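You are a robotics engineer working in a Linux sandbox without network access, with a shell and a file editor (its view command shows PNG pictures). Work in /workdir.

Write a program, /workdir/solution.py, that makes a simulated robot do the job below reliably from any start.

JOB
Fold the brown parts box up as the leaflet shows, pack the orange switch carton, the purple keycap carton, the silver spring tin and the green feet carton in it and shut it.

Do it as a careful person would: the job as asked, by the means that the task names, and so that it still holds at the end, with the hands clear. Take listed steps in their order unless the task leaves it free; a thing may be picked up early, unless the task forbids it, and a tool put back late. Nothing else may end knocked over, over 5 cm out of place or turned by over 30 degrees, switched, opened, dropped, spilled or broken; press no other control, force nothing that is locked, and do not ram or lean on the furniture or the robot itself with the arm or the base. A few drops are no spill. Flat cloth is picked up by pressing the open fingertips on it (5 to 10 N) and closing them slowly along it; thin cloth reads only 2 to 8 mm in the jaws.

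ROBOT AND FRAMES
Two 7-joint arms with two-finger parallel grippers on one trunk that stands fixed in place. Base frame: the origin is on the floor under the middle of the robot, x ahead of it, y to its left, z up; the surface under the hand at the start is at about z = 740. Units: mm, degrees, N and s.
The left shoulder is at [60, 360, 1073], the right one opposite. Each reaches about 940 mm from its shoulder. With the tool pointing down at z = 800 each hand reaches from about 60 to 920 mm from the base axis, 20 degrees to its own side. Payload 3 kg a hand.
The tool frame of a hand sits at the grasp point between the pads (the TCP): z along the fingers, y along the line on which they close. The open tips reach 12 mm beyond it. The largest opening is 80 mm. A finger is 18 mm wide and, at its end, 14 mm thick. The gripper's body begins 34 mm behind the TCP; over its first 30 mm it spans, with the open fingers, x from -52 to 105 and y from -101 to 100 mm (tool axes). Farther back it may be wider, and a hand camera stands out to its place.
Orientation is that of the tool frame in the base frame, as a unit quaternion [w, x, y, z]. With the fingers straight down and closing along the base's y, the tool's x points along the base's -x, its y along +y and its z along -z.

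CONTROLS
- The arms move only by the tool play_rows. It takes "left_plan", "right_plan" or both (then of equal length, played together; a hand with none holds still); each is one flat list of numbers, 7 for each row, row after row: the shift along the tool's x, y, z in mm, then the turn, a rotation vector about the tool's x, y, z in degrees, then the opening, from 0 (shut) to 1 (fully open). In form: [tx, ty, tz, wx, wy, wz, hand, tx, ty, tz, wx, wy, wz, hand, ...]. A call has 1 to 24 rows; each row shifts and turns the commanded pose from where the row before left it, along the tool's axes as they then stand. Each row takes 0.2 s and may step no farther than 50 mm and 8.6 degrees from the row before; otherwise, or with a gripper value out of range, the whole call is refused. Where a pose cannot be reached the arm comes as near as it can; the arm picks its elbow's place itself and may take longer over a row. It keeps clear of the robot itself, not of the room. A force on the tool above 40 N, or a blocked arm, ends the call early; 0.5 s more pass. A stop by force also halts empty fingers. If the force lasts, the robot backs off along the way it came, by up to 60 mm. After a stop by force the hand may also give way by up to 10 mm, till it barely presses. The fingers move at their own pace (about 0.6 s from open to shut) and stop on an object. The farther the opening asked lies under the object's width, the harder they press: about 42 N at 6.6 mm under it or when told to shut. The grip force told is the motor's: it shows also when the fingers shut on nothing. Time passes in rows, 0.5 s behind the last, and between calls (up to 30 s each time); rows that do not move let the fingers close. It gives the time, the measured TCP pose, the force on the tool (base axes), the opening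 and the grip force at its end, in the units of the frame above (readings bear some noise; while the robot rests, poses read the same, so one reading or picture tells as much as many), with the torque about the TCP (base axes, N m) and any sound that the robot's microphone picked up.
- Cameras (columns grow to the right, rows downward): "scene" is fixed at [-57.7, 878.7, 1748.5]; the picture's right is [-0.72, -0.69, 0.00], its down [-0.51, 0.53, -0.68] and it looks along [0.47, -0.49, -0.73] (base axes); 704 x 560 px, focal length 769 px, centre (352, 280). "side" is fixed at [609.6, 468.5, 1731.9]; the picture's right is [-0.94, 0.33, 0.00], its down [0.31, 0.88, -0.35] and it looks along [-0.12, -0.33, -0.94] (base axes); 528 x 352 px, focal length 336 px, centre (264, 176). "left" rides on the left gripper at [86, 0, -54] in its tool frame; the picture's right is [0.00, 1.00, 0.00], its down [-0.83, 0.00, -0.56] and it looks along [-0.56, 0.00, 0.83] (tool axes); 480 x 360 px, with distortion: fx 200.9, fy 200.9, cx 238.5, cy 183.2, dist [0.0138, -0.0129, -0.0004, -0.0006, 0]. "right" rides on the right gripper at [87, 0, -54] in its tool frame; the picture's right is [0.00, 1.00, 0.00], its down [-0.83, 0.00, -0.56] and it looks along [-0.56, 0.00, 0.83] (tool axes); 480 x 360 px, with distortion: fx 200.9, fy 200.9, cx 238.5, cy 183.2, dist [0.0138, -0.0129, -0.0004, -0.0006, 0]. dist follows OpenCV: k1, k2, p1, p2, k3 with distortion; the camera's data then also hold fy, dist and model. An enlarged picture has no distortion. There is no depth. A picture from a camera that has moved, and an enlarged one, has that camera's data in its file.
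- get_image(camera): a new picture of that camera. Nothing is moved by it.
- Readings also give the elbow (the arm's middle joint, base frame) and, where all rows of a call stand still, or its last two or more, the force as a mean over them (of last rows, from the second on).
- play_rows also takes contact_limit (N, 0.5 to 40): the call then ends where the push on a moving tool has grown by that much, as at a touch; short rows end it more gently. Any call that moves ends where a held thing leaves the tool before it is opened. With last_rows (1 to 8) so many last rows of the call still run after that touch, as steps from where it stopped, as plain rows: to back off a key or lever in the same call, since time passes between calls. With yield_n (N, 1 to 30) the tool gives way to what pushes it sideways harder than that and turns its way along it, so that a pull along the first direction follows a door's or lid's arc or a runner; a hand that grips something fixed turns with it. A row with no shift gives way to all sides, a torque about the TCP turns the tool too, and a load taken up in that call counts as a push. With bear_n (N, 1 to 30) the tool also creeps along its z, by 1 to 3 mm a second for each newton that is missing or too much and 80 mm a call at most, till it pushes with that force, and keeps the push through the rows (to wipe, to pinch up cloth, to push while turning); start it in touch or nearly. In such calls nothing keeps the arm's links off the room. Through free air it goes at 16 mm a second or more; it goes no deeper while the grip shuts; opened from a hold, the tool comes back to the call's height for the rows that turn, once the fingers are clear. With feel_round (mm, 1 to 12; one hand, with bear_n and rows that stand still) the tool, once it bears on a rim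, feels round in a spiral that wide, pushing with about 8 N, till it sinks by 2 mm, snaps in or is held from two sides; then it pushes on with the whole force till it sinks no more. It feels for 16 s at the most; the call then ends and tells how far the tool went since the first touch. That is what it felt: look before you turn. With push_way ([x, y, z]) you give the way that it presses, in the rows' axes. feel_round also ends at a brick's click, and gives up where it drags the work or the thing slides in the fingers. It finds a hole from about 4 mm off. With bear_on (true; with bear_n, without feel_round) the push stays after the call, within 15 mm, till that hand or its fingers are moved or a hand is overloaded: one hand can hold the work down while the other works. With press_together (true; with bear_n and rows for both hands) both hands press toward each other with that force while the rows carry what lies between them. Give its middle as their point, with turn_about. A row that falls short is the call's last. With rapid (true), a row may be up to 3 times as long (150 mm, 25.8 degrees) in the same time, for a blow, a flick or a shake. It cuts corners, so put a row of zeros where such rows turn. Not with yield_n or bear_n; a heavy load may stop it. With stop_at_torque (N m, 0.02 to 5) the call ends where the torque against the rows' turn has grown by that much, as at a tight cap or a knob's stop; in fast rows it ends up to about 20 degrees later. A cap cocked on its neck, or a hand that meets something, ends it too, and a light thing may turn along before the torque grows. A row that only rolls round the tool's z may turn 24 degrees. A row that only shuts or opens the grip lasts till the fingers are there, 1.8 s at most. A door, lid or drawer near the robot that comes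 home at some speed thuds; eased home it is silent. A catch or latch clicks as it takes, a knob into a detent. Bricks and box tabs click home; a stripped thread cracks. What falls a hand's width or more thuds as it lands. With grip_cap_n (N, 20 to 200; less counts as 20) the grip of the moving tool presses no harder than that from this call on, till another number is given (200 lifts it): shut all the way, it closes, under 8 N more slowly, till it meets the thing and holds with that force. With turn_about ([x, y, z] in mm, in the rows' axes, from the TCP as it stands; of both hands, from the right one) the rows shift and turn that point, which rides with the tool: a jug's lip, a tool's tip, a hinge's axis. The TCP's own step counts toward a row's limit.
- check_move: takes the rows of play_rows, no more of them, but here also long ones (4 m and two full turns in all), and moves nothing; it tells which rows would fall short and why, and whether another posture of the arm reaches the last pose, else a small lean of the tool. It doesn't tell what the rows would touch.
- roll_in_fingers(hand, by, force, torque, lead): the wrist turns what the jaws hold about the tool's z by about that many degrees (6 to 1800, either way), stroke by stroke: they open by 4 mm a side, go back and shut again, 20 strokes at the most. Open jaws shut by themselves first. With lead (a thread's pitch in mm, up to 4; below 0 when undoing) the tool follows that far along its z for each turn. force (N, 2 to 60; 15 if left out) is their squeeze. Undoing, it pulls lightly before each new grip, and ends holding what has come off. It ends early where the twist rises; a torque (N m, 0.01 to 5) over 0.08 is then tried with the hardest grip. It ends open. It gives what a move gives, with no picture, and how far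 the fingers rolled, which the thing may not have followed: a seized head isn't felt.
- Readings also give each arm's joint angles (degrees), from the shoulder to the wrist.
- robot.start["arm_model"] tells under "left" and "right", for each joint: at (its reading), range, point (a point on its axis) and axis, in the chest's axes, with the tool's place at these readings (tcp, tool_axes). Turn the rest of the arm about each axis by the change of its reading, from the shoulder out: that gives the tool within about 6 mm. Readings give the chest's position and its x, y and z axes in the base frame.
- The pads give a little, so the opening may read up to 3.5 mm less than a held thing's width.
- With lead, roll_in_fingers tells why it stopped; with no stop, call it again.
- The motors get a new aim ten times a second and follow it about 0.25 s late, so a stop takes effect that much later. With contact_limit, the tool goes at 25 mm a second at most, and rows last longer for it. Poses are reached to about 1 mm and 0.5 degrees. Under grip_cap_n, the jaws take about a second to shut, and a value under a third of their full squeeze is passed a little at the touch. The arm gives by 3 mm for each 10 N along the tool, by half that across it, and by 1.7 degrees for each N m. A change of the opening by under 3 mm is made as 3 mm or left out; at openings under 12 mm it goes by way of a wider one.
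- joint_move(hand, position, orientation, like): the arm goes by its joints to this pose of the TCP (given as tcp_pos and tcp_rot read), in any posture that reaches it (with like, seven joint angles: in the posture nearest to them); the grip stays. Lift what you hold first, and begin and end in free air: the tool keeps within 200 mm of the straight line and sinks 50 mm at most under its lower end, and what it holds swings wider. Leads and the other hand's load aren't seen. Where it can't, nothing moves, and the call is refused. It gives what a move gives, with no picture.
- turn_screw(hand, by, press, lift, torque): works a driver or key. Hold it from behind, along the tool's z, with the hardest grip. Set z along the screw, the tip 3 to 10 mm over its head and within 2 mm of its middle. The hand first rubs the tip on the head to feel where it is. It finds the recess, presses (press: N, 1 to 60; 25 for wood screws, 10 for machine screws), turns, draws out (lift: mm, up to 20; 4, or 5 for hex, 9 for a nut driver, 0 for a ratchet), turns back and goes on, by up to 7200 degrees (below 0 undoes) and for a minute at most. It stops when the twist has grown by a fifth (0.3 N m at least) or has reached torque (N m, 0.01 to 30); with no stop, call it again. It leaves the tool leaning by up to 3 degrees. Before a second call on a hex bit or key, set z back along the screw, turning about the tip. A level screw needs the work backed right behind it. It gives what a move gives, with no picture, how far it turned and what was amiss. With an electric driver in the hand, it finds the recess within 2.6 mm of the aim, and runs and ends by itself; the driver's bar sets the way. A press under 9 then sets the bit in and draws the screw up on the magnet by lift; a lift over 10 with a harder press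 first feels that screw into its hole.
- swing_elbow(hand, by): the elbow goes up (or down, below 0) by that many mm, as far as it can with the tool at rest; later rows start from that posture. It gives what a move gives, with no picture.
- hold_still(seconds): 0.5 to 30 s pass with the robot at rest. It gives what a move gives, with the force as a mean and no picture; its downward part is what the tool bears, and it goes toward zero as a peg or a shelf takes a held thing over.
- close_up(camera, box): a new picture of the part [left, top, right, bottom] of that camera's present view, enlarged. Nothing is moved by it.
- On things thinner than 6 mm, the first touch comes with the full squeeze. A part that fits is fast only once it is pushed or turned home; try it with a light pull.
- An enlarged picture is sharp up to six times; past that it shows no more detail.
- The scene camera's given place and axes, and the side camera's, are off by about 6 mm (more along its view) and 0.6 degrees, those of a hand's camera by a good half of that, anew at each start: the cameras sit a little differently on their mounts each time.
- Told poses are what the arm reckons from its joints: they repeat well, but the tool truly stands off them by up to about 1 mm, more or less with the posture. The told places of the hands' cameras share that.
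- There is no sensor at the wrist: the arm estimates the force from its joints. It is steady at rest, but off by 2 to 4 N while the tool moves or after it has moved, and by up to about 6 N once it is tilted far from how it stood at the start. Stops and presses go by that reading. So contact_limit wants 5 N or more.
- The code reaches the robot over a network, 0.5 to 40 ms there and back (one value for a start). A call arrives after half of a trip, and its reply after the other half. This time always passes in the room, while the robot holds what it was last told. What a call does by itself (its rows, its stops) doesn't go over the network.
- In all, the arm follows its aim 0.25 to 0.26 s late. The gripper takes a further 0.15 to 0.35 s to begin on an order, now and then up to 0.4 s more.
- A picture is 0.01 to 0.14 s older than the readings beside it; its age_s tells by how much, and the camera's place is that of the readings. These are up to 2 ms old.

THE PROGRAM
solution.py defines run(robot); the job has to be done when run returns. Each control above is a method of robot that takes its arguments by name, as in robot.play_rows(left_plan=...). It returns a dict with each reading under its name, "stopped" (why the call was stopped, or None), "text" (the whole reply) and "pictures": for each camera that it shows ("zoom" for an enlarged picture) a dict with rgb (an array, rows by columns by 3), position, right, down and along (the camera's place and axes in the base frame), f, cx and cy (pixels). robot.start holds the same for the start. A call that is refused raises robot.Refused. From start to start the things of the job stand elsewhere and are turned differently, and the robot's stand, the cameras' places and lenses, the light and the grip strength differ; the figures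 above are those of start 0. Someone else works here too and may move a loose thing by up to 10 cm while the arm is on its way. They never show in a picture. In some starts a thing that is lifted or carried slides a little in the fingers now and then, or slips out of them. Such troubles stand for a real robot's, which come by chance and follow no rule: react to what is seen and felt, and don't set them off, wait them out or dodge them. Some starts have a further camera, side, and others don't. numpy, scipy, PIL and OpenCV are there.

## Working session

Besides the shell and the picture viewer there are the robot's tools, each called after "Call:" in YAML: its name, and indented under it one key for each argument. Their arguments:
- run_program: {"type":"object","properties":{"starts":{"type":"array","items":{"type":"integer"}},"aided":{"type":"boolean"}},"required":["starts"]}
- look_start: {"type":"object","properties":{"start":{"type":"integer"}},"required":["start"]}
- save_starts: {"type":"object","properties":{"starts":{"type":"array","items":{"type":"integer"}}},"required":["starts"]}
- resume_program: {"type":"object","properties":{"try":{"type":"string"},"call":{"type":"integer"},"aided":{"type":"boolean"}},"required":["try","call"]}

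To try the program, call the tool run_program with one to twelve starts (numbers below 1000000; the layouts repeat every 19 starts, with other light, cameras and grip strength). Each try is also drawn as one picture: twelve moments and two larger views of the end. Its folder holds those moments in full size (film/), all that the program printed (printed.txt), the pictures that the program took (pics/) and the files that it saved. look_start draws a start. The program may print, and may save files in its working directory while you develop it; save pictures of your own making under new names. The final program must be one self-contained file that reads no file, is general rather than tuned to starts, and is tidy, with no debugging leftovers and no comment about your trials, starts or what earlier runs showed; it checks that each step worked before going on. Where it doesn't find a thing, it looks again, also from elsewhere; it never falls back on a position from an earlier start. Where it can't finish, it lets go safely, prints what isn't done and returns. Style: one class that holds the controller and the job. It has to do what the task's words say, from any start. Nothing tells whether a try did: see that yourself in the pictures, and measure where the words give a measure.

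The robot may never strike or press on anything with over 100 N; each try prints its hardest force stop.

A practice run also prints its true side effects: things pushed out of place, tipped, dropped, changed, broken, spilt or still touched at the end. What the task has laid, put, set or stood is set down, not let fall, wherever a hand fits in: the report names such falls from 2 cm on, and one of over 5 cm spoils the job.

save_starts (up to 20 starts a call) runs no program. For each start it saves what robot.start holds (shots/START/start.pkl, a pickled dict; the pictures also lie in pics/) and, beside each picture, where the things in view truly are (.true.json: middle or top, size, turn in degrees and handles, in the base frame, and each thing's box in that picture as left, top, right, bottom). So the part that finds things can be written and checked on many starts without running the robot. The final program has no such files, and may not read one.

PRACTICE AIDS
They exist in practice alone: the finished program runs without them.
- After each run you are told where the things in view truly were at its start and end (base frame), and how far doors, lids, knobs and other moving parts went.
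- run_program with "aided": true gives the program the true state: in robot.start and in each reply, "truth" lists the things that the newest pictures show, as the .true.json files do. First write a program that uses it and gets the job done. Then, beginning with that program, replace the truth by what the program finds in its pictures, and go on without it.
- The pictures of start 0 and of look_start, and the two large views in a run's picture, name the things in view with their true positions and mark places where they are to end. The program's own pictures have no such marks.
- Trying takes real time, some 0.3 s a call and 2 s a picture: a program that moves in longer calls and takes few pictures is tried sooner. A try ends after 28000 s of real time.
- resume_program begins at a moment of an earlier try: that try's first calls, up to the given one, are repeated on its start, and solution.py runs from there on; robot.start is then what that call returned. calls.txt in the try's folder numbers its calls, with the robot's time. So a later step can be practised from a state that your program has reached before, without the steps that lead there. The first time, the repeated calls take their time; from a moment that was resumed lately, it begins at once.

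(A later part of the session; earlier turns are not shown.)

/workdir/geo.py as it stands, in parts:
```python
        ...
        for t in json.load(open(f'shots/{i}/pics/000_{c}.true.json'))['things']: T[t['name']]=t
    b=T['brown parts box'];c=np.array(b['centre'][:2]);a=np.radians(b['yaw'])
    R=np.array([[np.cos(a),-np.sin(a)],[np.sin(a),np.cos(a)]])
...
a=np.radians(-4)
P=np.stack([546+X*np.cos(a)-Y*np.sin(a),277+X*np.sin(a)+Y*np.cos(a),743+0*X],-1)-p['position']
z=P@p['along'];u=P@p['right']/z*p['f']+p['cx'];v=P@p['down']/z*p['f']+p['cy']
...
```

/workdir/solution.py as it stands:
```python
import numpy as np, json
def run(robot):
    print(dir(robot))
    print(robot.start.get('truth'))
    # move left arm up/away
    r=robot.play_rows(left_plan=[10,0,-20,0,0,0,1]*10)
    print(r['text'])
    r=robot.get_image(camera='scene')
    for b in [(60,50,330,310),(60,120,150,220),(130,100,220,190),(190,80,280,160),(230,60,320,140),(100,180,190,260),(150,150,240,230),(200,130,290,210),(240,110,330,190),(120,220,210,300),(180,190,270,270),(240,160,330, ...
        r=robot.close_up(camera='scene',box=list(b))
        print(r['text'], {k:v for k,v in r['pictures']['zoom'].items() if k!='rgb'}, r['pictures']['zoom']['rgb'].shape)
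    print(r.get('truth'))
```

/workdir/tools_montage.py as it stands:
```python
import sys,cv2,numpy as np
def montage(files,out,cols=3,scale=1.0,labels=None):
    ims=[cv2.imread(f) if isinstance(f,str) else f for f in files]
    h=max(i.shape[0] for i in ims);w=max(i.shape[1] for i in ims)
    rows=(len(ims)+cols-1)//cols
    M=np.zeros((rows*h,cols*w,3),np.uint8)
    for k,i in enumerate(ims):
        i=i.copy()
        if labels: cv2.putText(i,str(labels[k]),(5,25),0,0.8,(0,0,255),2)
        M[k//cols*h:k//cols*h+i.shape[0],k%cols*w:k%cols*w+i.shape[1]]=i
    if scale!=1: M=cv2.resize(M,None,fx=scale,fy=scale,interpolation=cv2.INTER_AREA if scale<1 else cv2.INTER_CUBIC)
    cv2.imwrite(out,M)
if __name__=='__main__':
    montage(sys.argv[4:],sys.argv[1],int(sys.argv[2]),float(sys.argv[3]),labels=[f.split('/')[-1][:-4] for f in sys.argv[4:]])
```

View /workdir/runs/002_start0/film.png

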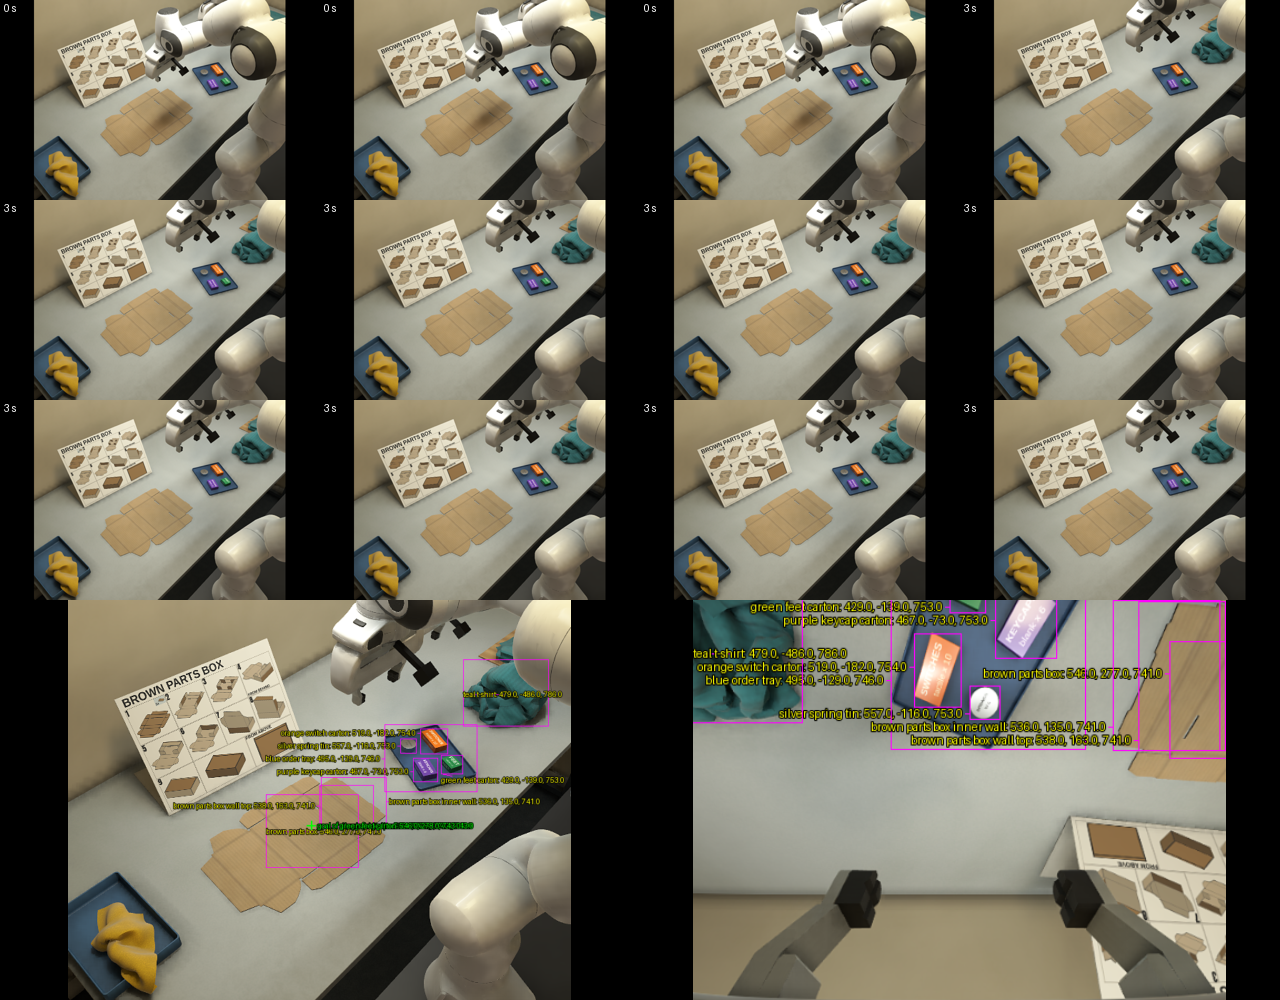

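View /workdir/tmp/rect.png

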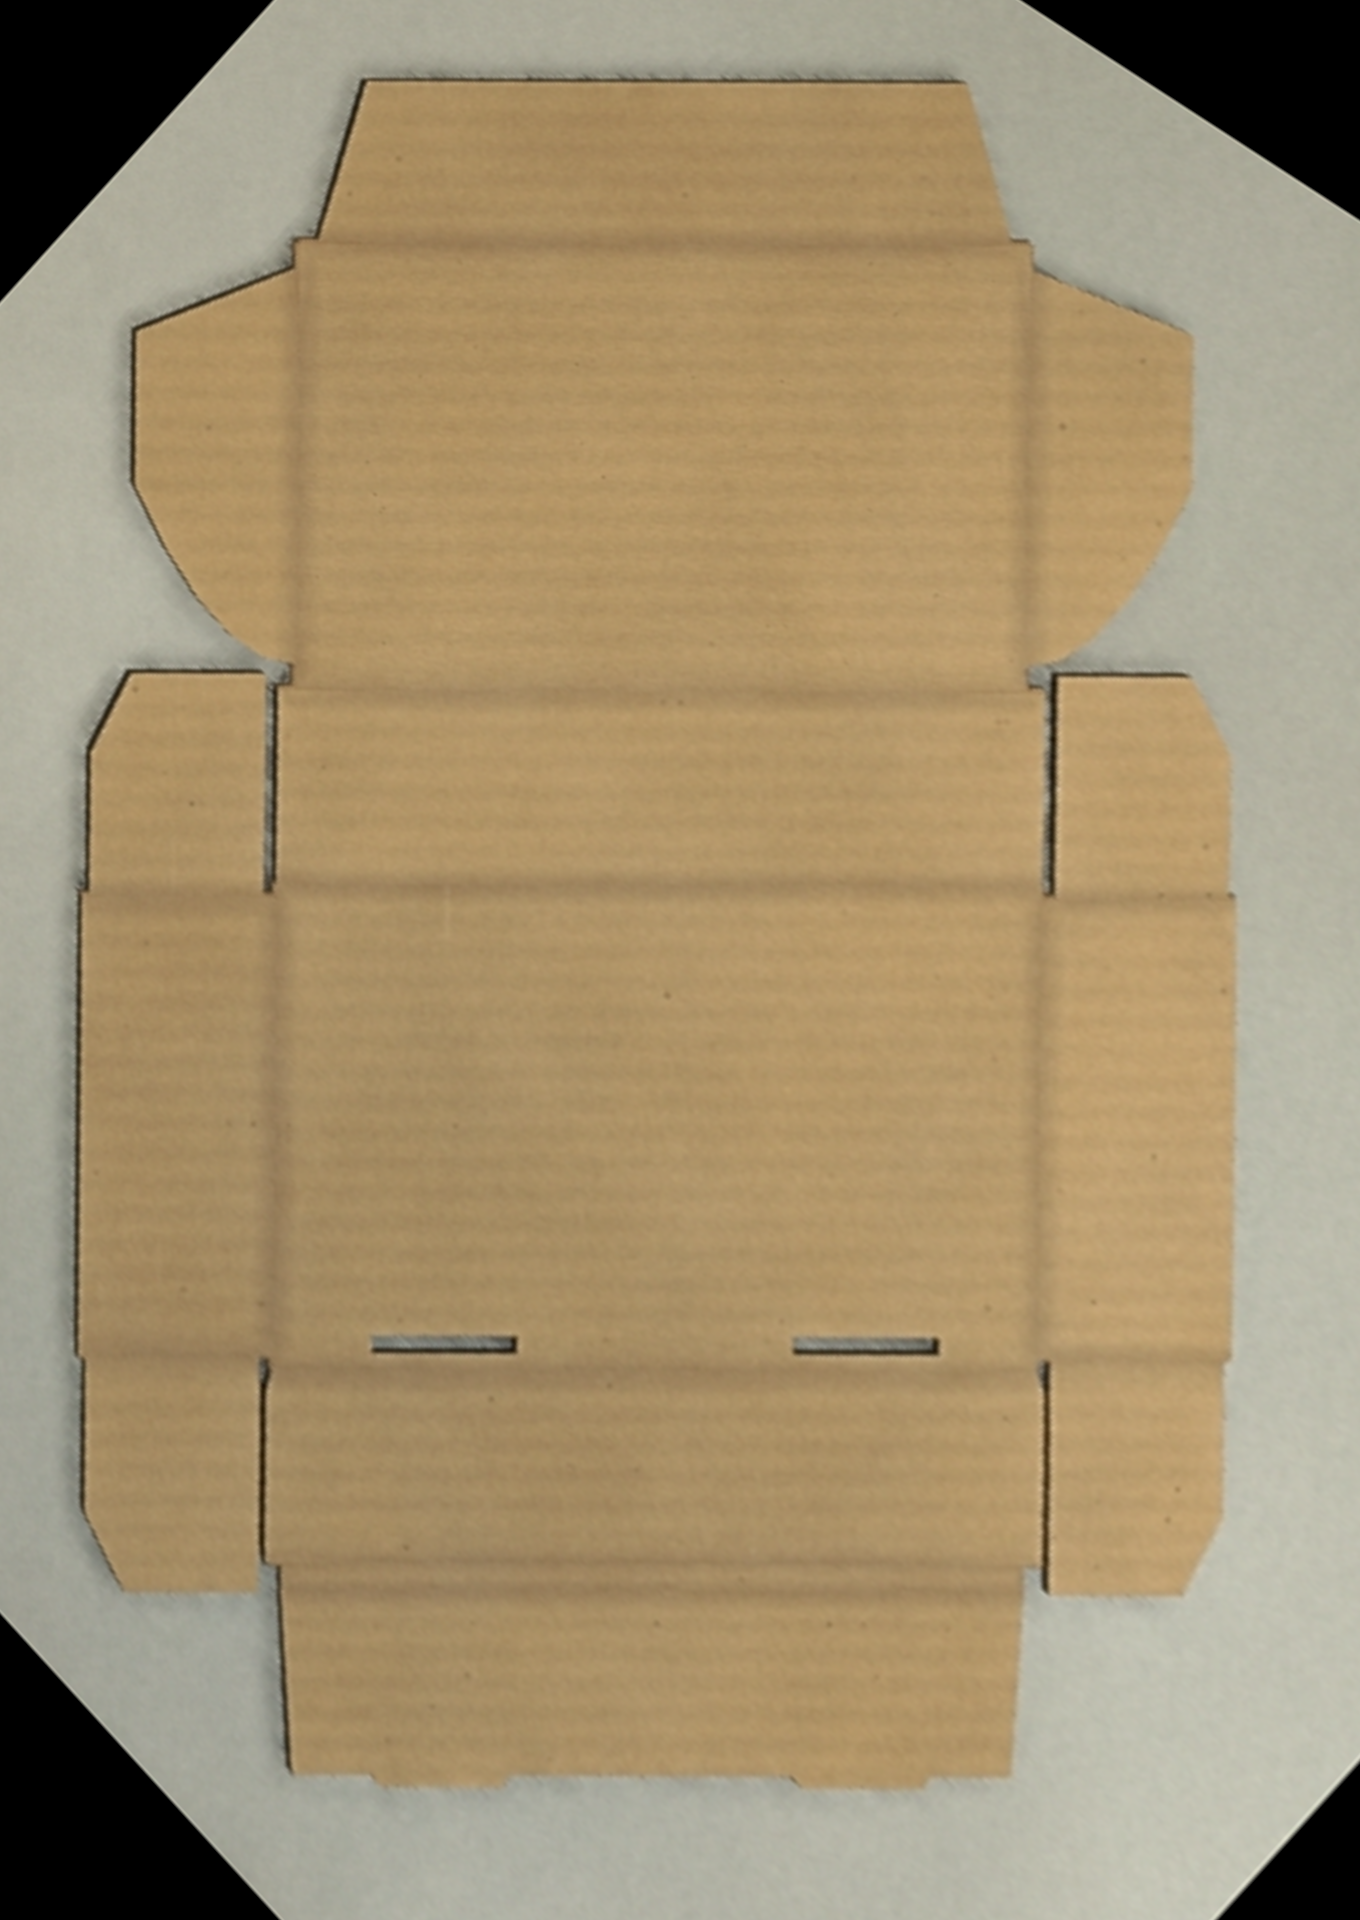

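```bash
cd /workdir; mkdir -p dev; cat > dev/lib.py <<'E'
import numpy as np, cv2, json
from scipy.spatial.transform import Rotation as Rot, Slerp
np.set_printoptions(precision=1,suppress=True,linewidth=200)
def V(*a): return np.array(a,float)
def unit(v): v=np.asarray(v,float); return v/np.linalg.norm(v)
def rot(axis,deg): return Rot.from_rotvec(unit(axis)*np.radians(deg)).as_matrix()
X,Y,Z=np.eye(3)
DOWN=np.diag([-1.,1,-1])
def q2m(q): return Rot.from_quat([q[1],q[2],q[3],q[0]]).as_matrix()
def m2q(R): x,y,z,w=Rot.from_matrix(R).as_quat(); return [float(w),float(x),float(y),float(z)]
def tool(cam_az,lean_az=0,lean=0):
    """camera side (tool x) towards azimuth cam_az; the body leans by `lean` towards azimuth lean_az"""
    R=rot(Z,cam_az-180)@DOWN
    return rot(rot(Z,lean_az)@Y,lean)@R
class Dev:
    def __init__(s,robot):
        s.r=robot; s.last=robot.start; s.cmd={}; s.open={}
        for h in('left','right'): s.sync(h); s.open[h]=min(1,max(0,s.last[h+'_gripper_width']/80))
        s.c=None; s.n=0
    def meas(s,h): return np.array(s.last[h+'_tcp_pos'],float),q2m(s.last[h+'_tcp_rot'])
    def sync(s,h): s.cmd[h]=s.meas(h)
    def force(s,h): return np.array(s.last[h+'_wrist_force'])
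    def call(s,name,**k):
        r=getattr(s.r,name)(**k); s.n+=1
        s.last={**s.last,**r}; return r
    def dense(s,h,way,step=40,turn=7):
        p,R=s.cmd[h]; o=s.open[h]; out=[]
        for w in way:
            q,Q=np.array(w[0],float),w[1]; o=w[2] if len(w)>2 and w[2] is not None else o
            rv=Rot.from_matrix(R.T@Q).as_rotvec()
            n=max(1,int(np.ceil(max(np.linalg.norm(q-p)/step,np.degrees(np.linalg.norm(rv))/turn)-1e-6)))
            for i in range(1,n+1): out.append((p+(q-p)*i/n,R@Rot.from_rotvec(rv*i/n).as_matrix(),o))
            p,R=q,Q
        return out
    def rows(s,h,poses):
        p,R=s.cmd[h]; out=[]
        for q,Q,o in poses:
            out+=[*(R.T@(q-p)),*np.degrees(Rot.from_matrix(R.T@Q).as_rotvec()),o]; p,R=q,Q
        return [round(float(v),4) for v in out]
    def play(s,ways,step=40,turn=7,say=None,**k):
        D={h:s.dense(h,w,step,turn) for h,w in ways.items()}
        n=max(map(len,D.values()))
        for h in D: D[h]+= [D[h][-1]]*(n-len(D[h]))
        for i in range(0,n,24):
            r=s.call('play_rows',**{h+'_plan':s.rows(h,D[h][i:i+24]) for h in D},**k)
            for h in D:
                e=D[h][i:i+24][-1]; s.cmd[h]=e[:2]; s.open[h]=e[2]
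            if r['stopped'] or 'bear_n' in k or 'yield_n' in k:
                if r['stopped']: print('   STOP',r['stopped'])
                for h in D: s.sync(h)
                if r['stopped']: break
        if say is not None:
            for h in D: s.say(h,say)
            extra=[l for l in r['text'].split('\n') if not l.startswith(('time','left_','right_','chest'))]
            if extra: print('   ',extra)
        return r
    def go(s,h,p=None,R=None,o=None,**k):
        return s.play({h:[(s.cmd[h][0] if p is None else p,s.cmd[h][1] if R is None else R,o)]},**k)
    def jm(s,h,p,R,like=None):
        k={} if like is None else {'like':[float(v) for v in like]}
        r=s.call('joint_move',hand=h,position=[float(v) for v in p],orientation=m2q(R),**k); s.sync(h); return r
    def say(s,h,t=''):
        p,R=s.meas(h); e=np.degrees(np.linalg.norm(Rot.from_matrix(R.T@s.cmd[h][1]).as_rotvec()))
        loc=f' loc {s.B.T@(p-s.c)} Fl {s.B.T@s.force(h)}' if s.c is not None else f' F {s.force(h)}'
        print(f"#{s.n} {t} {h[0]} p {p} err {p-s.cmd[h][0]} {e:.1f}{loc} w {s.last[h+'_gripper_width']} q {np.round(s.last[h+'_joint angles']).astype(int)}")
    def truth(s,r=None):
        return {t['name'].replace('brown parts box ','') or 'lost':t for t in (r or s.last).get('truth',[])}
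    def box_from_truth(s):
        b=s.truth()['brown parts box']; s.c=V(*b['centre'][:2],740); s.yaw=b['yaw']; s.B=rot(Z,b['yaw'])
    def W(s,*p): return s.c+s.B@np.array(p,float).ravel()
    def angles(s,t=''):
        T=s.truth(); b=T.get('brown parts box',{})
        print(f'#{s.n} {t} ANG',b.get('centre'),b.get('yaw'),b.get('tilt'),{k:v['now'] for k,v in T.items() if 'now' in v})
    def snap(s,t='',cam='scene',at=None,size=200):
        if at is None: at=s.W(0,0,30)
        c=s.r.start['pictures'].get(cam) if s.r.start.get('pictures') else None
        if c is None or cam in('left','right'):
            if not hasattr(s,'cams'): s.cams={}
            if cam not in s.cams or cam in('left','right'): s.cams[cam]=s.call('get_image',camera=cam)['pictures'][cam]
            c=s.cams[cam]
        d=at-c['position']; z=d@c['along']; u=d@c['right']/z*c['f']+c['cx']; v=d@c['down']/z*c['f']+c['cy']; w=size/z*c['f']
        H,Wd=c['rgb'].shape[:2]
        r=s.call('close_up',camera=cam,box=[int(max(0,u-w)),int(max(0,v-w*H/Wd)),int(min(Wd,u+w)),int(min(H,v+w*H/Wd))])
        s.angles(t); return r
E
cat > dev/e1.py <<'E'
def run(robot):
    d=Dev(robot); d.box_from_truth(); print(d.c,d.yaw)
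    d.go('left',V(560,230,900),tool(180),0,say='a')
    d.snap(at=V(560,230,940),size=150)
    d.snap(at=V(560,230,890),size=50)
    d.go('left',None,tool(180+60),1,say='b')
    d.snap(at=V(560,230,940),size=150)
    d.go('left',None,tool(180-30),1,say='b')
    d.snap(at=V(560,230,940),size=150)
    d.snap(at=V(560,230,890),size=70)
    d.go('left',None,tool(180),0,say='b')
    d.go('left',d.W(0,0,30),say='c')
    r=d.go('left',d.W(0,0,5),step=5,contact_limit=6,say='touch'); print(r['text'])
    r=d.go('left',say='still'); 
    d.go('left',d.cmd['left'][0]-3*Z,say='press'); 
    d.play({'left':[d.cmd['left']]*3},say='still'); 
    d.go('left',d.cmd['left'][0]-3*Z,say='press'); 
    d.play({'left':[d.cmd['left']]*3},say='still'); 
    d.go('left',d.cmd['left'][0]+3*Z,say='unpress'); 
    d.play({'left':[d.cmd['left']]*3},say='still'); 
    d.go('left',d.cmd['left'][0]+20*X,step=5,say='drag'); 
    d.snap()
    d.go('left',d.cmd['left'][0]+20*Z,o=1,say='up'); 
    d.go('left',d.W(0,0,20),say='c')
    r=d.go('left',d.W(0,0,5),step=5,contact_limit=6,say='touch')
    d.go('left',d.cmd['left'][0]-2*Z,say='press'); 
    d.go('left',d.cmd['left'][0]-20*X,rot(Z,-12)@d.cmd['left'][1],step=5,turn=3,say='drag'); 
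    d.snap()
    d.go('left',d.cmd['left'][0]+20*Z,o=0,say='up'); 
    d.go('left',d.W(-200,0,35),say='c')
    r=d.go('left',d.W(-200,0,5),step=5,contact_limit=6,say='touch table')
    d.go('left',d.cmd['left'][0]+20*Z,o=0,say='up'); 
E
cat > b.sh <<'E'
#!/bin/bash
cat dev/lib.py "$@" > solution.py
E
chmod +x b.sh; ./b.sh dev/e1.py
```

```text
(no output)
```

Call:
run_program:
  starts: [4]
  aided: true

```text
start 4: the program ran to its end; ended at 30 s after 30 calls; force stops 1, the hardest at 40 N; side effects: none; picture: runs/003_start4/film.png
truly, at the start (base frame, mm): brown parts box middle [554.0, 134.0, 741.0], turned -78.0 degrees; orange switch carton middle [437.0, -211.0, 754.0], turned 50.0 degrees; brown parts box inside top [556.0, 134.0, 743.0], turned -78.0 degrees; purple keycap carton middle [558.0, -193.0, 753.0], turned 43.0 degrees; silver spring tin middle [490.0, -266.0, 753.0], turned 47.0 degrees; green feet carton middle [505.0, -137.0, 753.0], turned 53.0 degrees; teal t-shirt middle [529.0, -536.0, 786.0], its own corners (two of the hem, then the upper outer ends) [[627.0, -579.0, 742.0], [595.0, -560.0, 741.0], [626.0, -496.0, 770.0], [625.0, -510.0, 744.0]], the middle of its top edge [470.0, -515.0, 819.0], 12% lying open; brown parts box left back ear middle [614.0, 270.0, 741.0], turned to 0.0 degrees (shut 90.0, open 0.0); brown parts box left lid wing middle [699.0, 276.0, 741.0], turned to 0.0 degrees (shut 90.0, open 0.0); brown parts box back wall middle [639.0, 151.0, 741.0], turned to -0.0 degrees (shut 90.0, open 0.0); brown parts box lid middle [718.0, 167.0, 741.0], turned to -0.0 degrees (shut 90.0, open 0.0); blue order tray middle [496.0, -204.0, 746.0], turned 47.0 degrees; brown parts box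 left side middle [530.0, 253.0, 741.0], turned to 0.0 degrees (shut 90.0, open 0.0); brown parts box lid flap middle [793.0, 183.0, 741.0], turned to 0.0 degrees (shut 90.0, open 0.0); brown parts box right lid wing middle [743.0, 60.0, 741.0], turned to 0.0 degrees (shut 90.0, open 0.0); brown parts box right back ear middle [663.0, 33.0, 741.0], turned to 0.0 degrees (shut 90.0, open 0.0)
truly, at the end (base frame, mm): brown parts box middle [564.0, 134.0, 741.0], turned -80.0 degrees; orange switch carton middle [437.0, -211.0, 754.0], turned 50.0 degrees; brown parts box inside top [566.0, 134.0, 743.0], turned -80.0 degrees; purple keycap carton middle [558.0, -193.0, 753.0], turned 43.0 degrees; silver spring tin middle [490.0, -266.0, 753.0], turned 47.0 degrees; green feet carton middle [505.0, -137.0, 753.0], turned 53.0 degrees; brown parts box left side middle [542.0, 253.0, 742.0], turned to 0.1 degrees (shut 90.0, open 0.0); brown parts box left front ear middle [456.0, 238.0, 742.0], turned to 0.0 degrees (shut 90.0, open 0.0); brown parts box left back ear middle [627.0, 268.0, 742.0], turned to 0.1 degrees (shut 90.0, open 0.0); brown parts box left lid wing middle [712.0, 273.0, 742.0], turned to 0.0 degrees (shut 90.0, open 0.0); brown parts box front wall middle [479.0, 119.0, 742.0], turned to 0.0 degrees (shut 90.0, open 0.0); brown parts box wall top middle [452.0, 114.0, 742.0], turned to 0.0 degrees (shut 90.0, open 0.0); brown parts box back wall middle [649.0, 149.0, 741.0], turned to 0.0 degrees (shut 90.0, open 0.0); brown parts box inner wall middle [425.0, 109.0, 742.0], turned to -0.0 degrees (shut 90.0, open 0.0); brown parts box lid middle [729.0, 164.0, 742.0], turned to -0.0 degrees (shut 90.0, open 0.0); teal t-shirt middle [529.0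, -536.0, 786.0], its own corners (two of the hem, then the upper outer ends) [[627.0, -579.0, 742.0], [595.0, -560.0, 741.0], [626.0, -496.0, 770.0], [625.0, -510.0, 744.0]], the middle of its top edge [470.0, -515.0, 819.0], 12% lying open
truly, parts that move: brown parts box left back ear turns from 90 (shut) to 0 (open) degrees: 0 at the start, 0 to 0.1 on the way, 0.1 at the end; brown parts box left lid wing turns from 90 (shut) to 0 (open) degrees: 0 at the start, 0 to 0 on the way, 0 at the end; brown parts box back wall turns from 90 (shut) to 0 (open) degrees: -0 at the start, -0 to -0 on the way, 0 at the end; brown parts box lid turns from 90 (shut) to 0 (open) degrees: -0 at the start, -0 to -0 on the way, -0 at the end; brown parts box left side turns from 90 (shut) to 0 (open) degrees: 0 at the start, 0 to 0.1 on the way, 0.1 at the end; brown parts box lid flap turns from 90 (shut) to 0 (open) degrees: 0 at the start, 0 to 0 on the way, 0 at the end; brown parts box right lid wing turns from 90 (shut) to 0 (open) degrees: 0 at the start, 0 to 0 on the way, 0 at the end; brown parts box right back ear turns from 90 (shut) to 0 (open) degrees: 0 at the start, 0 to 0.1 on the way, 0.1 at the end
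l got
#23 touch l p [553.9 134.4 755.5] err [0. 0. 0.] 0.0 loc [-0.4 -0.  15.5] Fl [-0.2 -0.7  0. ] w 80.0 q [ 20  33   4 126  -6  21  29]
    ["left joints allow a turn about the tool's z of: [280.0, -130.0]", 'stops so far: 1, the hardest at 40 N', "stopped in row 3 (left hand): the force on the tool changed by as much as was asked; the commanded pose now lies on the row's line, as far along as the tool got"]
#24 press l p [553.9 134.3 755.4] err [ 0.  -0.1  1.9] 0.2 loc [-0.3 -0.  15.4] Fl [-1.1 -1.5  3.7] w 80.0 q [ 20  33   4 126  -6  21  29]
    ["left joints allow a turn about the tool's z of: [280.0, -130.0]", 'stops so far: 1, the hardest at 40 N']
#25 drag l p [534.3 134.4 755.4] err [0.4 0.  1.9] 0.2 loc [ -4.5 -19.2  15.4] Fl [0.4 1.9 2.5] w 80.0 q [ 18  32   6 130 -10  19  21]
    ["left joints allow a turn about the tool's z of: [270.0, -150.0]", 'stops so far: 1, the hardest at 40 N']
#26  ANG [564.0, 134.0, 741.0] -80.0 0 {'front wall': 0.0, 'wall top': 0.0, 'inner wall': -0.0, 'back wall': 0.0, 'left side': 0.1, 'left front ear': 0.0, 'right side': 0.0, 'right front ear': 0.0, 'left back ear': 0.1, 'right back ear': 0.1}
#27 up l p [533.8 134.3 772.9] err [-0.1 -0.1 -0.6] 0.2 loc [ -4.5 -19.7  32.9] Fl [ 0.9 -0.8 -0.7] w 0.0 q [ 17  29   7 130 -10  21  20]
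    ["left joints allow a turn about the tool's z of: [260.0, -150.0]", 'stops so far: 1, the hardest at 40 N']
#28 c l p [512.4 329.6 775.3] err [-0.  -0.   0.3] 0.3 loc [-200.    -0.    35.3] Fl [ 3.5 -1.4 -0.9] w 0.0 q [ -4  22   6 144  -9  14  -2]
    ["left joints allow a turn about the tool's z of: [250.0, -170.0]", 'stops so far: 1, the hardest at 40 N']
   STOP stopped in row 6 (left hand): the force on the tool changed by as much as was asked; the commanded pose now lies on the row's line, as far along as the tool got
#29 touch table l p [512.4 330.1 752.4] err [0. 0. 0.] 0.0 loc [-200.5    0.1   12.4] Fl [ 0.8 -2.   0.8] w 0.0 q [ -2  26   4 143 -10  11  -1]
    ["left joints allow a turn about the tool's z of: [250.0, -170.0]", 'stops so far: 1, the hardest at 40 N', "stopped in row 6 (left hand): the force on the tool changed by as much as was asked; the commanded pose now lies on the row's line, as far along as the tool got"]
#30 up l p [512.3 329.3 772.2] err [-0.1 -0.8 -0.2] 0.0 loc [-199.7   -0.2   32.2] Fl [ 1.1 -1.2 -1.5] w 0.0 q [ -3  22   6 144  -9  13  -1]
    ["left joints allow a turn about the tool's z of: [250.0, -170.0]", 'stops so far: 1, the hardest at 40 N']
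```

```bash
cd /workdir; cat $(ls -d runs/* | tail -1)/printed.txt
```

```text
[554. 134. 740.] -78.0
#1 a l p [559.8 229.2 900.5] err [-0.2 -0.8  0.5] 0.1 loc [-91.9  25.5 160.5] Fl [ 0.7 -1.2 -0.1] w 0.0 q [ 10  10   5 134  -2  36  16]
    ["left joints allow a turn about the tool's z of: [230.0, -110.0]"]
#2  ANG [554.0, 134.0, 741.0] -78.0 0 {'left side': 0.0, 'left back ear': 0.0, 'back wall': -0.0, 'left front ear': -0.0, 'front wall': -0.0, 'left lid wing': 0.0, 'wall top': -0.0, 'lid': -0.0, 'inner wall': -0.0, 'right side': 0.0}
#3  ANG [554.0, 134.0, 741.0] -78.0 0 {'left side': 0.0, 'left back ear': 0.0, 'back wall': -0.0, 'left front ear': -0.0, 'front wall': -0.0, 'left lid wing': 0.0, 'wall top': -0.0, 'lid': -0.0, 'inner wall': -0.0, 'right side': 0.0}
#4 b l p [559.9 229.6 900.5] err [-0.1 -0.4  0.5] 0.2 loc [-92.3  25.6 160.5] Fl [ 1.2 -2.3 -0.2] w 79.6 q [ 16  10  -1 134   0  36  75]
    ["left joints allow a turn about the tool's z of: [290.0, -50.0]"]
#5  ANG [554.0, 134.0, 741.0] -78.0 0 {'left side': 0.0, 'left back ear': 0.0, 'back wall': -0.0, 'left front ear': -0.0, 'front wall': -0.0, 'left lid wing': 0.0, 'wall top': -0.0, 'lid': -0.0, 'inner wall': -0.0, 'right side': 0.0}
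#6 b l p [559.9 229.6 900.4] err [-0.1 -0.4  0.4] 0.2 loc [-92.3  25.6 160.4] Fl [ 2.5 -1.9 -0.7] w 79.6 q [  6  10   8 134  -2  36 -14]
    ["left joints allow a turn about the tool's z of: [200.0, -140.0]"]
#7  ANG [554.0, 134.0, 741.0] -78.0 0 {'left side': 0.0, 'left back ear': 0.0, 'back wall': -0.0, 'left front ear': -0.0, 'front wall': -0.0, 'left lid wing': 0.0, 'wall top': -0.0, 'lid': -0.0, 'inner wall': -0.0, 'right side': 0.0}
#8  ANG [554.0, 134.0, 741.0] -78.0 0 {'left side': 0.0, 'left back ear': 0.0, 'back wall': -0.0, 'left front ear': -0.0, 'front wall': -0.0, 'left lid wing': 0.0, 'wall top': -0.0, 'lid': -0.0, 'inner wall': -0.0, 'right side': 0.0}
#9 b l p [559.8 229.5 900.4] err [-0.2 -0.5  0.4] 0.4 loc [-92.2  25.5 160.4] Fl [ 1.4 -0.7 -1.3] w 0.0 q [  9  10   5 134  -1  36  16]
    ["left joints allow a turn about the tool's z of: [230.0, -110.0]"]
#10 c l p [553.9 134.1 769.9] err [-0.1  0.1 -0.1] 0.2 loc [-0.1 -0.1 29.9] Fl [ 1.9 -2.5  0.5] w 0.0 q [ 19  31   5 127  -6  22  29]
    ["left joints allow a turn about the tool's z of: [270.0, -130.0]"]
   STOP stopped in row 5 (left hand): the force on the tool passed its limit at 40 N (the readings are from after the stop); the commanded pose is now the measured one
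#11 touch l p [554.2 133.7 755.5] err [0. 0. 0.] 0.0 loc [ 0.3  0.1 15.5] Fl [ 0.7 -2.2 -0.8] w 0.0 q [ 20  33   4 126  -6  21  29]
    ["left joints allow a turn about the tool's z of: [280.0, -130.0]", 'stops so far: 1, the hardest at 40 N', 'stopped in row 5 (left hand): the force on the tool passed its limit at 40 N (the readings are from after the stop); the commanded pose is now the measured one']
time: 11.5
left_tcp_pos: [554.2, 133.7, 755.5]
left_tcp_rot: [0.001, -0.001, 1.0, -0.001]
left_wrist_force: [-2.0, -1.1, -0.8]
left_ft_torque: [-0.08, -0.12, -0.16]
left_gripper_width: 0.0
left_grip_force: 0.0
left_joint angles: [19.5, 33.3, 4.3, 126.0, -6.5, 20.7, 29.4]
left_elbow: [286.2, 273.0, 1291.8]
right_tcp_pos: [593.0, -371.5, 997.8]
right_tcp_rot: [0.0, 0.0, 1.0, 0.0]
right_wrist_force: [-1.2, 1.3, 0.0]
right_ft_torque: [-0.24, -0.34, 0.03]
right_gripper_width: 80.0
right_grip_force: 0.0
right_joint angles: [-1.3, 2.5, 0.1, 127.0, 0.0, 50.5, -1.3]
right_elbow: [156.1, -361.9, 1384.9]
left joints allow a turn about the tool's z of: [280.0, -130.0]
chest position: [0.0, -0.0, 1073.1]
chest axes: [[1.0, 0.0, 0.0], [0.0, 1.0, 0.0], [0.0, 0.0, 1.0]]
stops so far: 1, the hardest at 40 N
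stopped in row 5 (left hand): the force on the tool passed its limit at 40 N (the readings are from after the stop); the commanded pose is now the measured one
#12 still l p [554.2 133.9 755.4] err [ 0.   0.2 -0.1] 0.0 loc [ 0.1  0.2 15.4] Fl [ 0.6 -1.6 -0.3] w 0.0 q [ 20  33   4 126  -7  21  29]
    ["left joints allow a turn about the tool's z of: [280.0, -130.0]", 'stops so far: 1, the hardest at 40 N']
#13 press l p [554.3 133.8 755.3] err [0.1 0.1 2.8] 0.1 loc [ 0.3  0.3 15.3] Fl [-1.  -3.7  6.5] w 0.0 q [ 20  33   4 126  -7  21  29]
    ["left joints allow a turn about the tool's z of: [280.0, -130.0]", 'stops so far: 1, the hardest at 40 N']
#14 still l p [554.3 133.8 755.3] err [0.1 0.1 2.8] 0.1 loc [ 0.3  0.3 15.3] Fl [-1.  -3.8  6.8] w 0.0 q [ 20  33   4 126  -7  21  29]
    ["left joints allow a turn about the tool's z of: [280.0, -130.0]", 'stops so far: 1, the hardest at 40 N']
#15 press l p [554.5 133.7 755.2] err [0.3 0.  5.7] 0.1 loc [ 0.4  0.4 15.2] Fl [-2.8 -5.8 13.8] w 0.0 q [ 20  33   4 126  -7  21  29]
    ["left joints allow a turn about the tool's z of: [280.0, -130.0]", 'stops so far: 1, the hardest at 40 N']
#16 still l p [554.5 133.7 755.2] err [0.3 0.  5.7] 0.1 loc [ 0.4  0.4 15.2] Fl [-2.6 -5.6 13.6] w 0.0 q [ 20  33   4 126  -7  21  29]
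    ["left joints allow a turn about the tool's z of: [280.0, -130.0]", 'stops so far: 1, the hardest at 40 N']
#17 unpress l p [554.5 133.7 755.3] err [0.3 0.  2.8] 0.1 loc [ 0.4  0.4 15.3] Fl [-1.2 -3.8  6.9] w 0.0 q [ 20  33   4 126  -7  21  29]
    ["left joints allow a turn about the tool's z of: [280.0, -130.0]", 'stops so far: 1, the hardest at 40 N']
#18 still l p [554.6 133.7 755.3] err [0.4 0.  2.8] 0.1 loc [ 0.4  0.5 15.3] Fl [-1.1 -3.8  7. ] w 0.0 q [ 20  33   4 126  -7  21  29]
    ["left joints allow a turn about the tool's z of: [280.0, -130.0]", 'stops so far: 1, the hardest at 40 N']
#19 drag l p [574.  133.4 755.3] err [-0.2 -0.3  2.8] 0.0 loc [ 4.7 19.4 15.3] Fl [-0.8 -3.7  7. ] w 0.0 q [ 19  35   4 122  -6  23  28]
    ["left joints allow a turn about the tool's z of: [270.0, -130.0]", 'stops so far: 1, the hardest at 40 N']
#20  ANG [572.0, 134.0, 741.0] -78.0 0 {'back wall': 0.0, 'front wall': 0.0, 'wall top': -0.0, 'right side': 0.0, 'left side': 0.0, 'inner wall': -0.0, 'right back ear': 0.1, 'left back ear': 0.1, 'right front ear': 0.0, 'left front ear': 0.0}
#21 up l p [573.9 134.6 772.3] err [-0.3  0.9 -0.2] 0.1 loc [ 3.6 19.6 32.3] Fl [ 2.1 -2.2 -0.3] w 80.0 q [ 18  33   5 123  -6  24  28]
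    ["left joints allow a turn about the tool's z of: [270.0, -130.0]", 'stops so far: 1, the hardest at 40 N']
#22 c l p [553.9 134.1 760.6] err [-0.1  0.1  0.6] 0.2 loc [-0.1 -0.1 20.6] Fl [ 0.6 -1.  -0.7] w 80.0 q [ 19  33   4 126  -6  21  29]
    ["left joints allow a turn about the tool's z of: [280.0, -130.0]", 'stops so far: 1, the hardest at 40 N']
   STOP stopped in row 3 (left hand): the force on the tool changed by as much as was asked; the commanded pose now lies on the row's line, as far along as the tool got
#23 touch l p [553.9 134.4 755.5] err [0. 0. 0.] 0.0 loc [-0.4 -0.  15.5] Fl [-0.2 -0.7  0. ] w 80.0 q [ 20  33   4 126  -6  21  29]
    ["left joints allow a turn about the tool's z of: [280.0, -130.0]", 'stops so far: 1, the hardest at 40 N', "stopped in row 3 (left hand): the force on the tool changed by as much as was asked; the commanded pose now lies on the row's line, as far along as the tool got"]
#24 press l p [553.9 134.3 755.4] err [ 0.  -0.1  1.9] 0.2 loc [-0.3 -0.  15.4] Fl [-1.1 -1.5  3.7] w 80.0 q [ 20  33   4 126  -6  21  29]
    ["left joints allow a turn about the tool's z of: [280.0, -130.0]", 'stops so far: 1, the hardest at 40 N']
#25 drag l p [534.3 134.4 755.4] err [0.4 0.  1.9] 0.2 loc [ -4.5 -19.2  15.4] Fl [0.4 1.9 2.5] w 80.0 q [ 18  32   6 130 -10  19  21]
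    ["left joints allow a turn about the tool's z of: [270.0, -150.0]", 'stops so far: 1, the hardest at 40 N']
#26  ANG [564.0, 134.0, 741.0] -80.0 0 {'front wall': 0.0, 'wall top': 0.0, 'inner wall': -0.0, 'back wall': 0.0, 'left side': 0.1, 'left front ear': 0.0, 'right side': 0.0, 'right front ear': 0.0, 'left back ear': 0.1, 'right back ear': 0.1}
#27 up l p [533.8 134.3 772.9] err [-0.1 -0.1 -0.6] 0.2 loc [ -4.5 -19.7  32.9] Fl [ 0.9 -0.8 -0.7] w 0.0 q [ 17  29   7 130 -10  21  20]
    ["left joints allow a turn about the tool's z of: [260.0, -150.0]", 'stops so far: 1, the hardest at 40 N']
#28 c l p [512.4 329.6 775.3] err [-0.  -0.   0.3] 0.3 loc [-200.    -0.    35.3] Fl [ 3.5 -1.4 -0.9] w 0.0 q [ -4  22   6 144  -9  14  -2]
    ["left joints allow a turn about the tool's z of: [250.0, -170.0]", 'stops so far: 1, the hardest at 40 N']
   STOP stopped in row 6 (left hand): the force on the tool changed by as much as was asked; the commanded pose now lies on the row's line, as far along as the tool got
#29 touch table l p [512.4 330.1 752.4] err [0. 0. 0.] 0.0 loc [-200.5    0.1   12.4] Fl [ 0.8 -2.   0.8] w 0.0 q [ -2  26   4 143 -10  11  -1]
    ["left joints allow a turn about the tool's z of: [250.0, -170.0]", 'stops so far: 1, the hardest at 40 N', "stopped in row 6 (left hand): the force on the tool changed by as much as was asked; the commanded pose now lies on the row's line, as far along as the tool got"]
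#30 up l p [512.3 329.3 772.2] err [-0.1 -0.8 -0.2] 0.0 loc [-199.7   -0.2   32.2] Fl [ 1.1 -1.2 -1.5] w 0.0 q [ -3  22   6 144  -9  13  -1]
    ["left joints allow a turn about the tool's z of: [250.0, -170.0]", 'stops so far: 1, the hardest at 40 N']
```

```bash
cd /workdir; python3 tools_montage.py tmp/m1.png 3 0.9 runs/003_start4/pics/00[2-8]_zoom.png
```

```text
(no output)
```

View /workdir/tmp/m1.png

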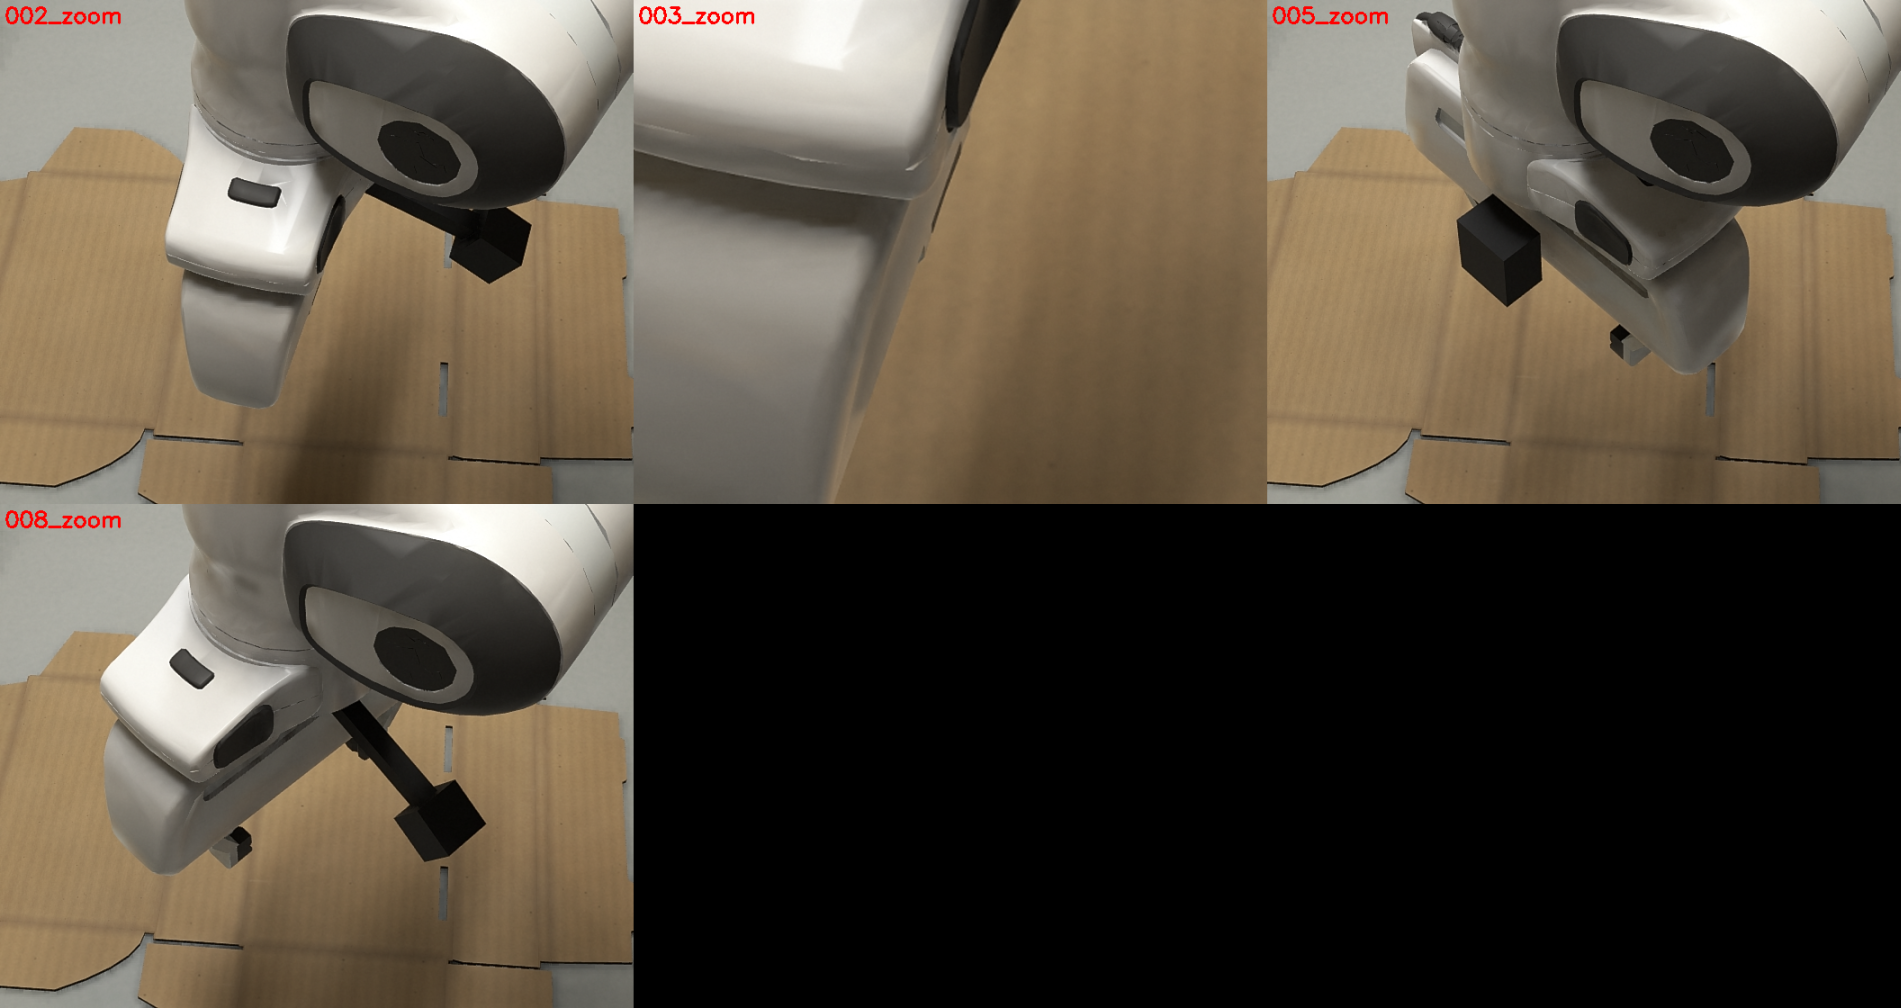

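```bash
cd /workdir; python3 - <<'E'
s=open('dev/lib.py').read()
s=s.replace("def V(*a)","""import builtins
LOG=open('log.txt','w')
def print(*a,**k): builtins.print(*a,file=LOG,flush=True)
def V(*a)""")
s=s.replace("if not l.startswith(('time','left_','right_','chest'))","if not l.startswith(('time','left_','right_','chest','left joints','right joints','stop'))")
s=s.replace("print('   STOP',r['stopped'])","print('   STOP',r['stopped'][:110])")
s=s.replace("{k:v['now'] for k,v in T.items() if 'now' in v})","' '.join(f\"{''.join(w[0] for w in k.split()) if ' ' in k else k}={v['now']:.0f}\" for k,v in sorted(T.items()) if 'now' in v))")
open('dev/lib.py','w').write(s)
E
cat > dev/e2.py <<'E'
def run(robot):
    d=Dev(robot); d.box_from_truth()
    c=robot.start['pictures']['scene']; p=V(540,250,1080); v=unit(p-c['position'])
    z=unit(np.cross(v,Z)); z*=np.sign(z[0]); 
    out=[]
    for name,R in (('x',np.c_[v,np.cross(z,v),z]),('y',np.c_[np.cross(v,z),v,z])):
        try: d.jm('left',p,R)
        except Exception as e: print(e); continue
        for o in (0,1):
            d.go('left',o=o); d.go('left',say=name)
            for at,size in ((p-60*z,160),(p-10*z,62)):
                r=d.snap(at=at,size=size); out.append([name,o,size,d.n,d.last['left_tcp_pos'],d.last['left_tcp_rot']])
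    json.dump(out,open('views.json','w'))
E
./b.sh dev/e2.py
cat > lg.sh <<'E'
#!/bin/bash
d=$(ls -d runs/* | sort -t/ -k2 -n | tail -1); echo $d; cat $d/log.txt; tail -5 $d/printed.txt
E
chmod +x lg.sh
```

```text
(no output)
```

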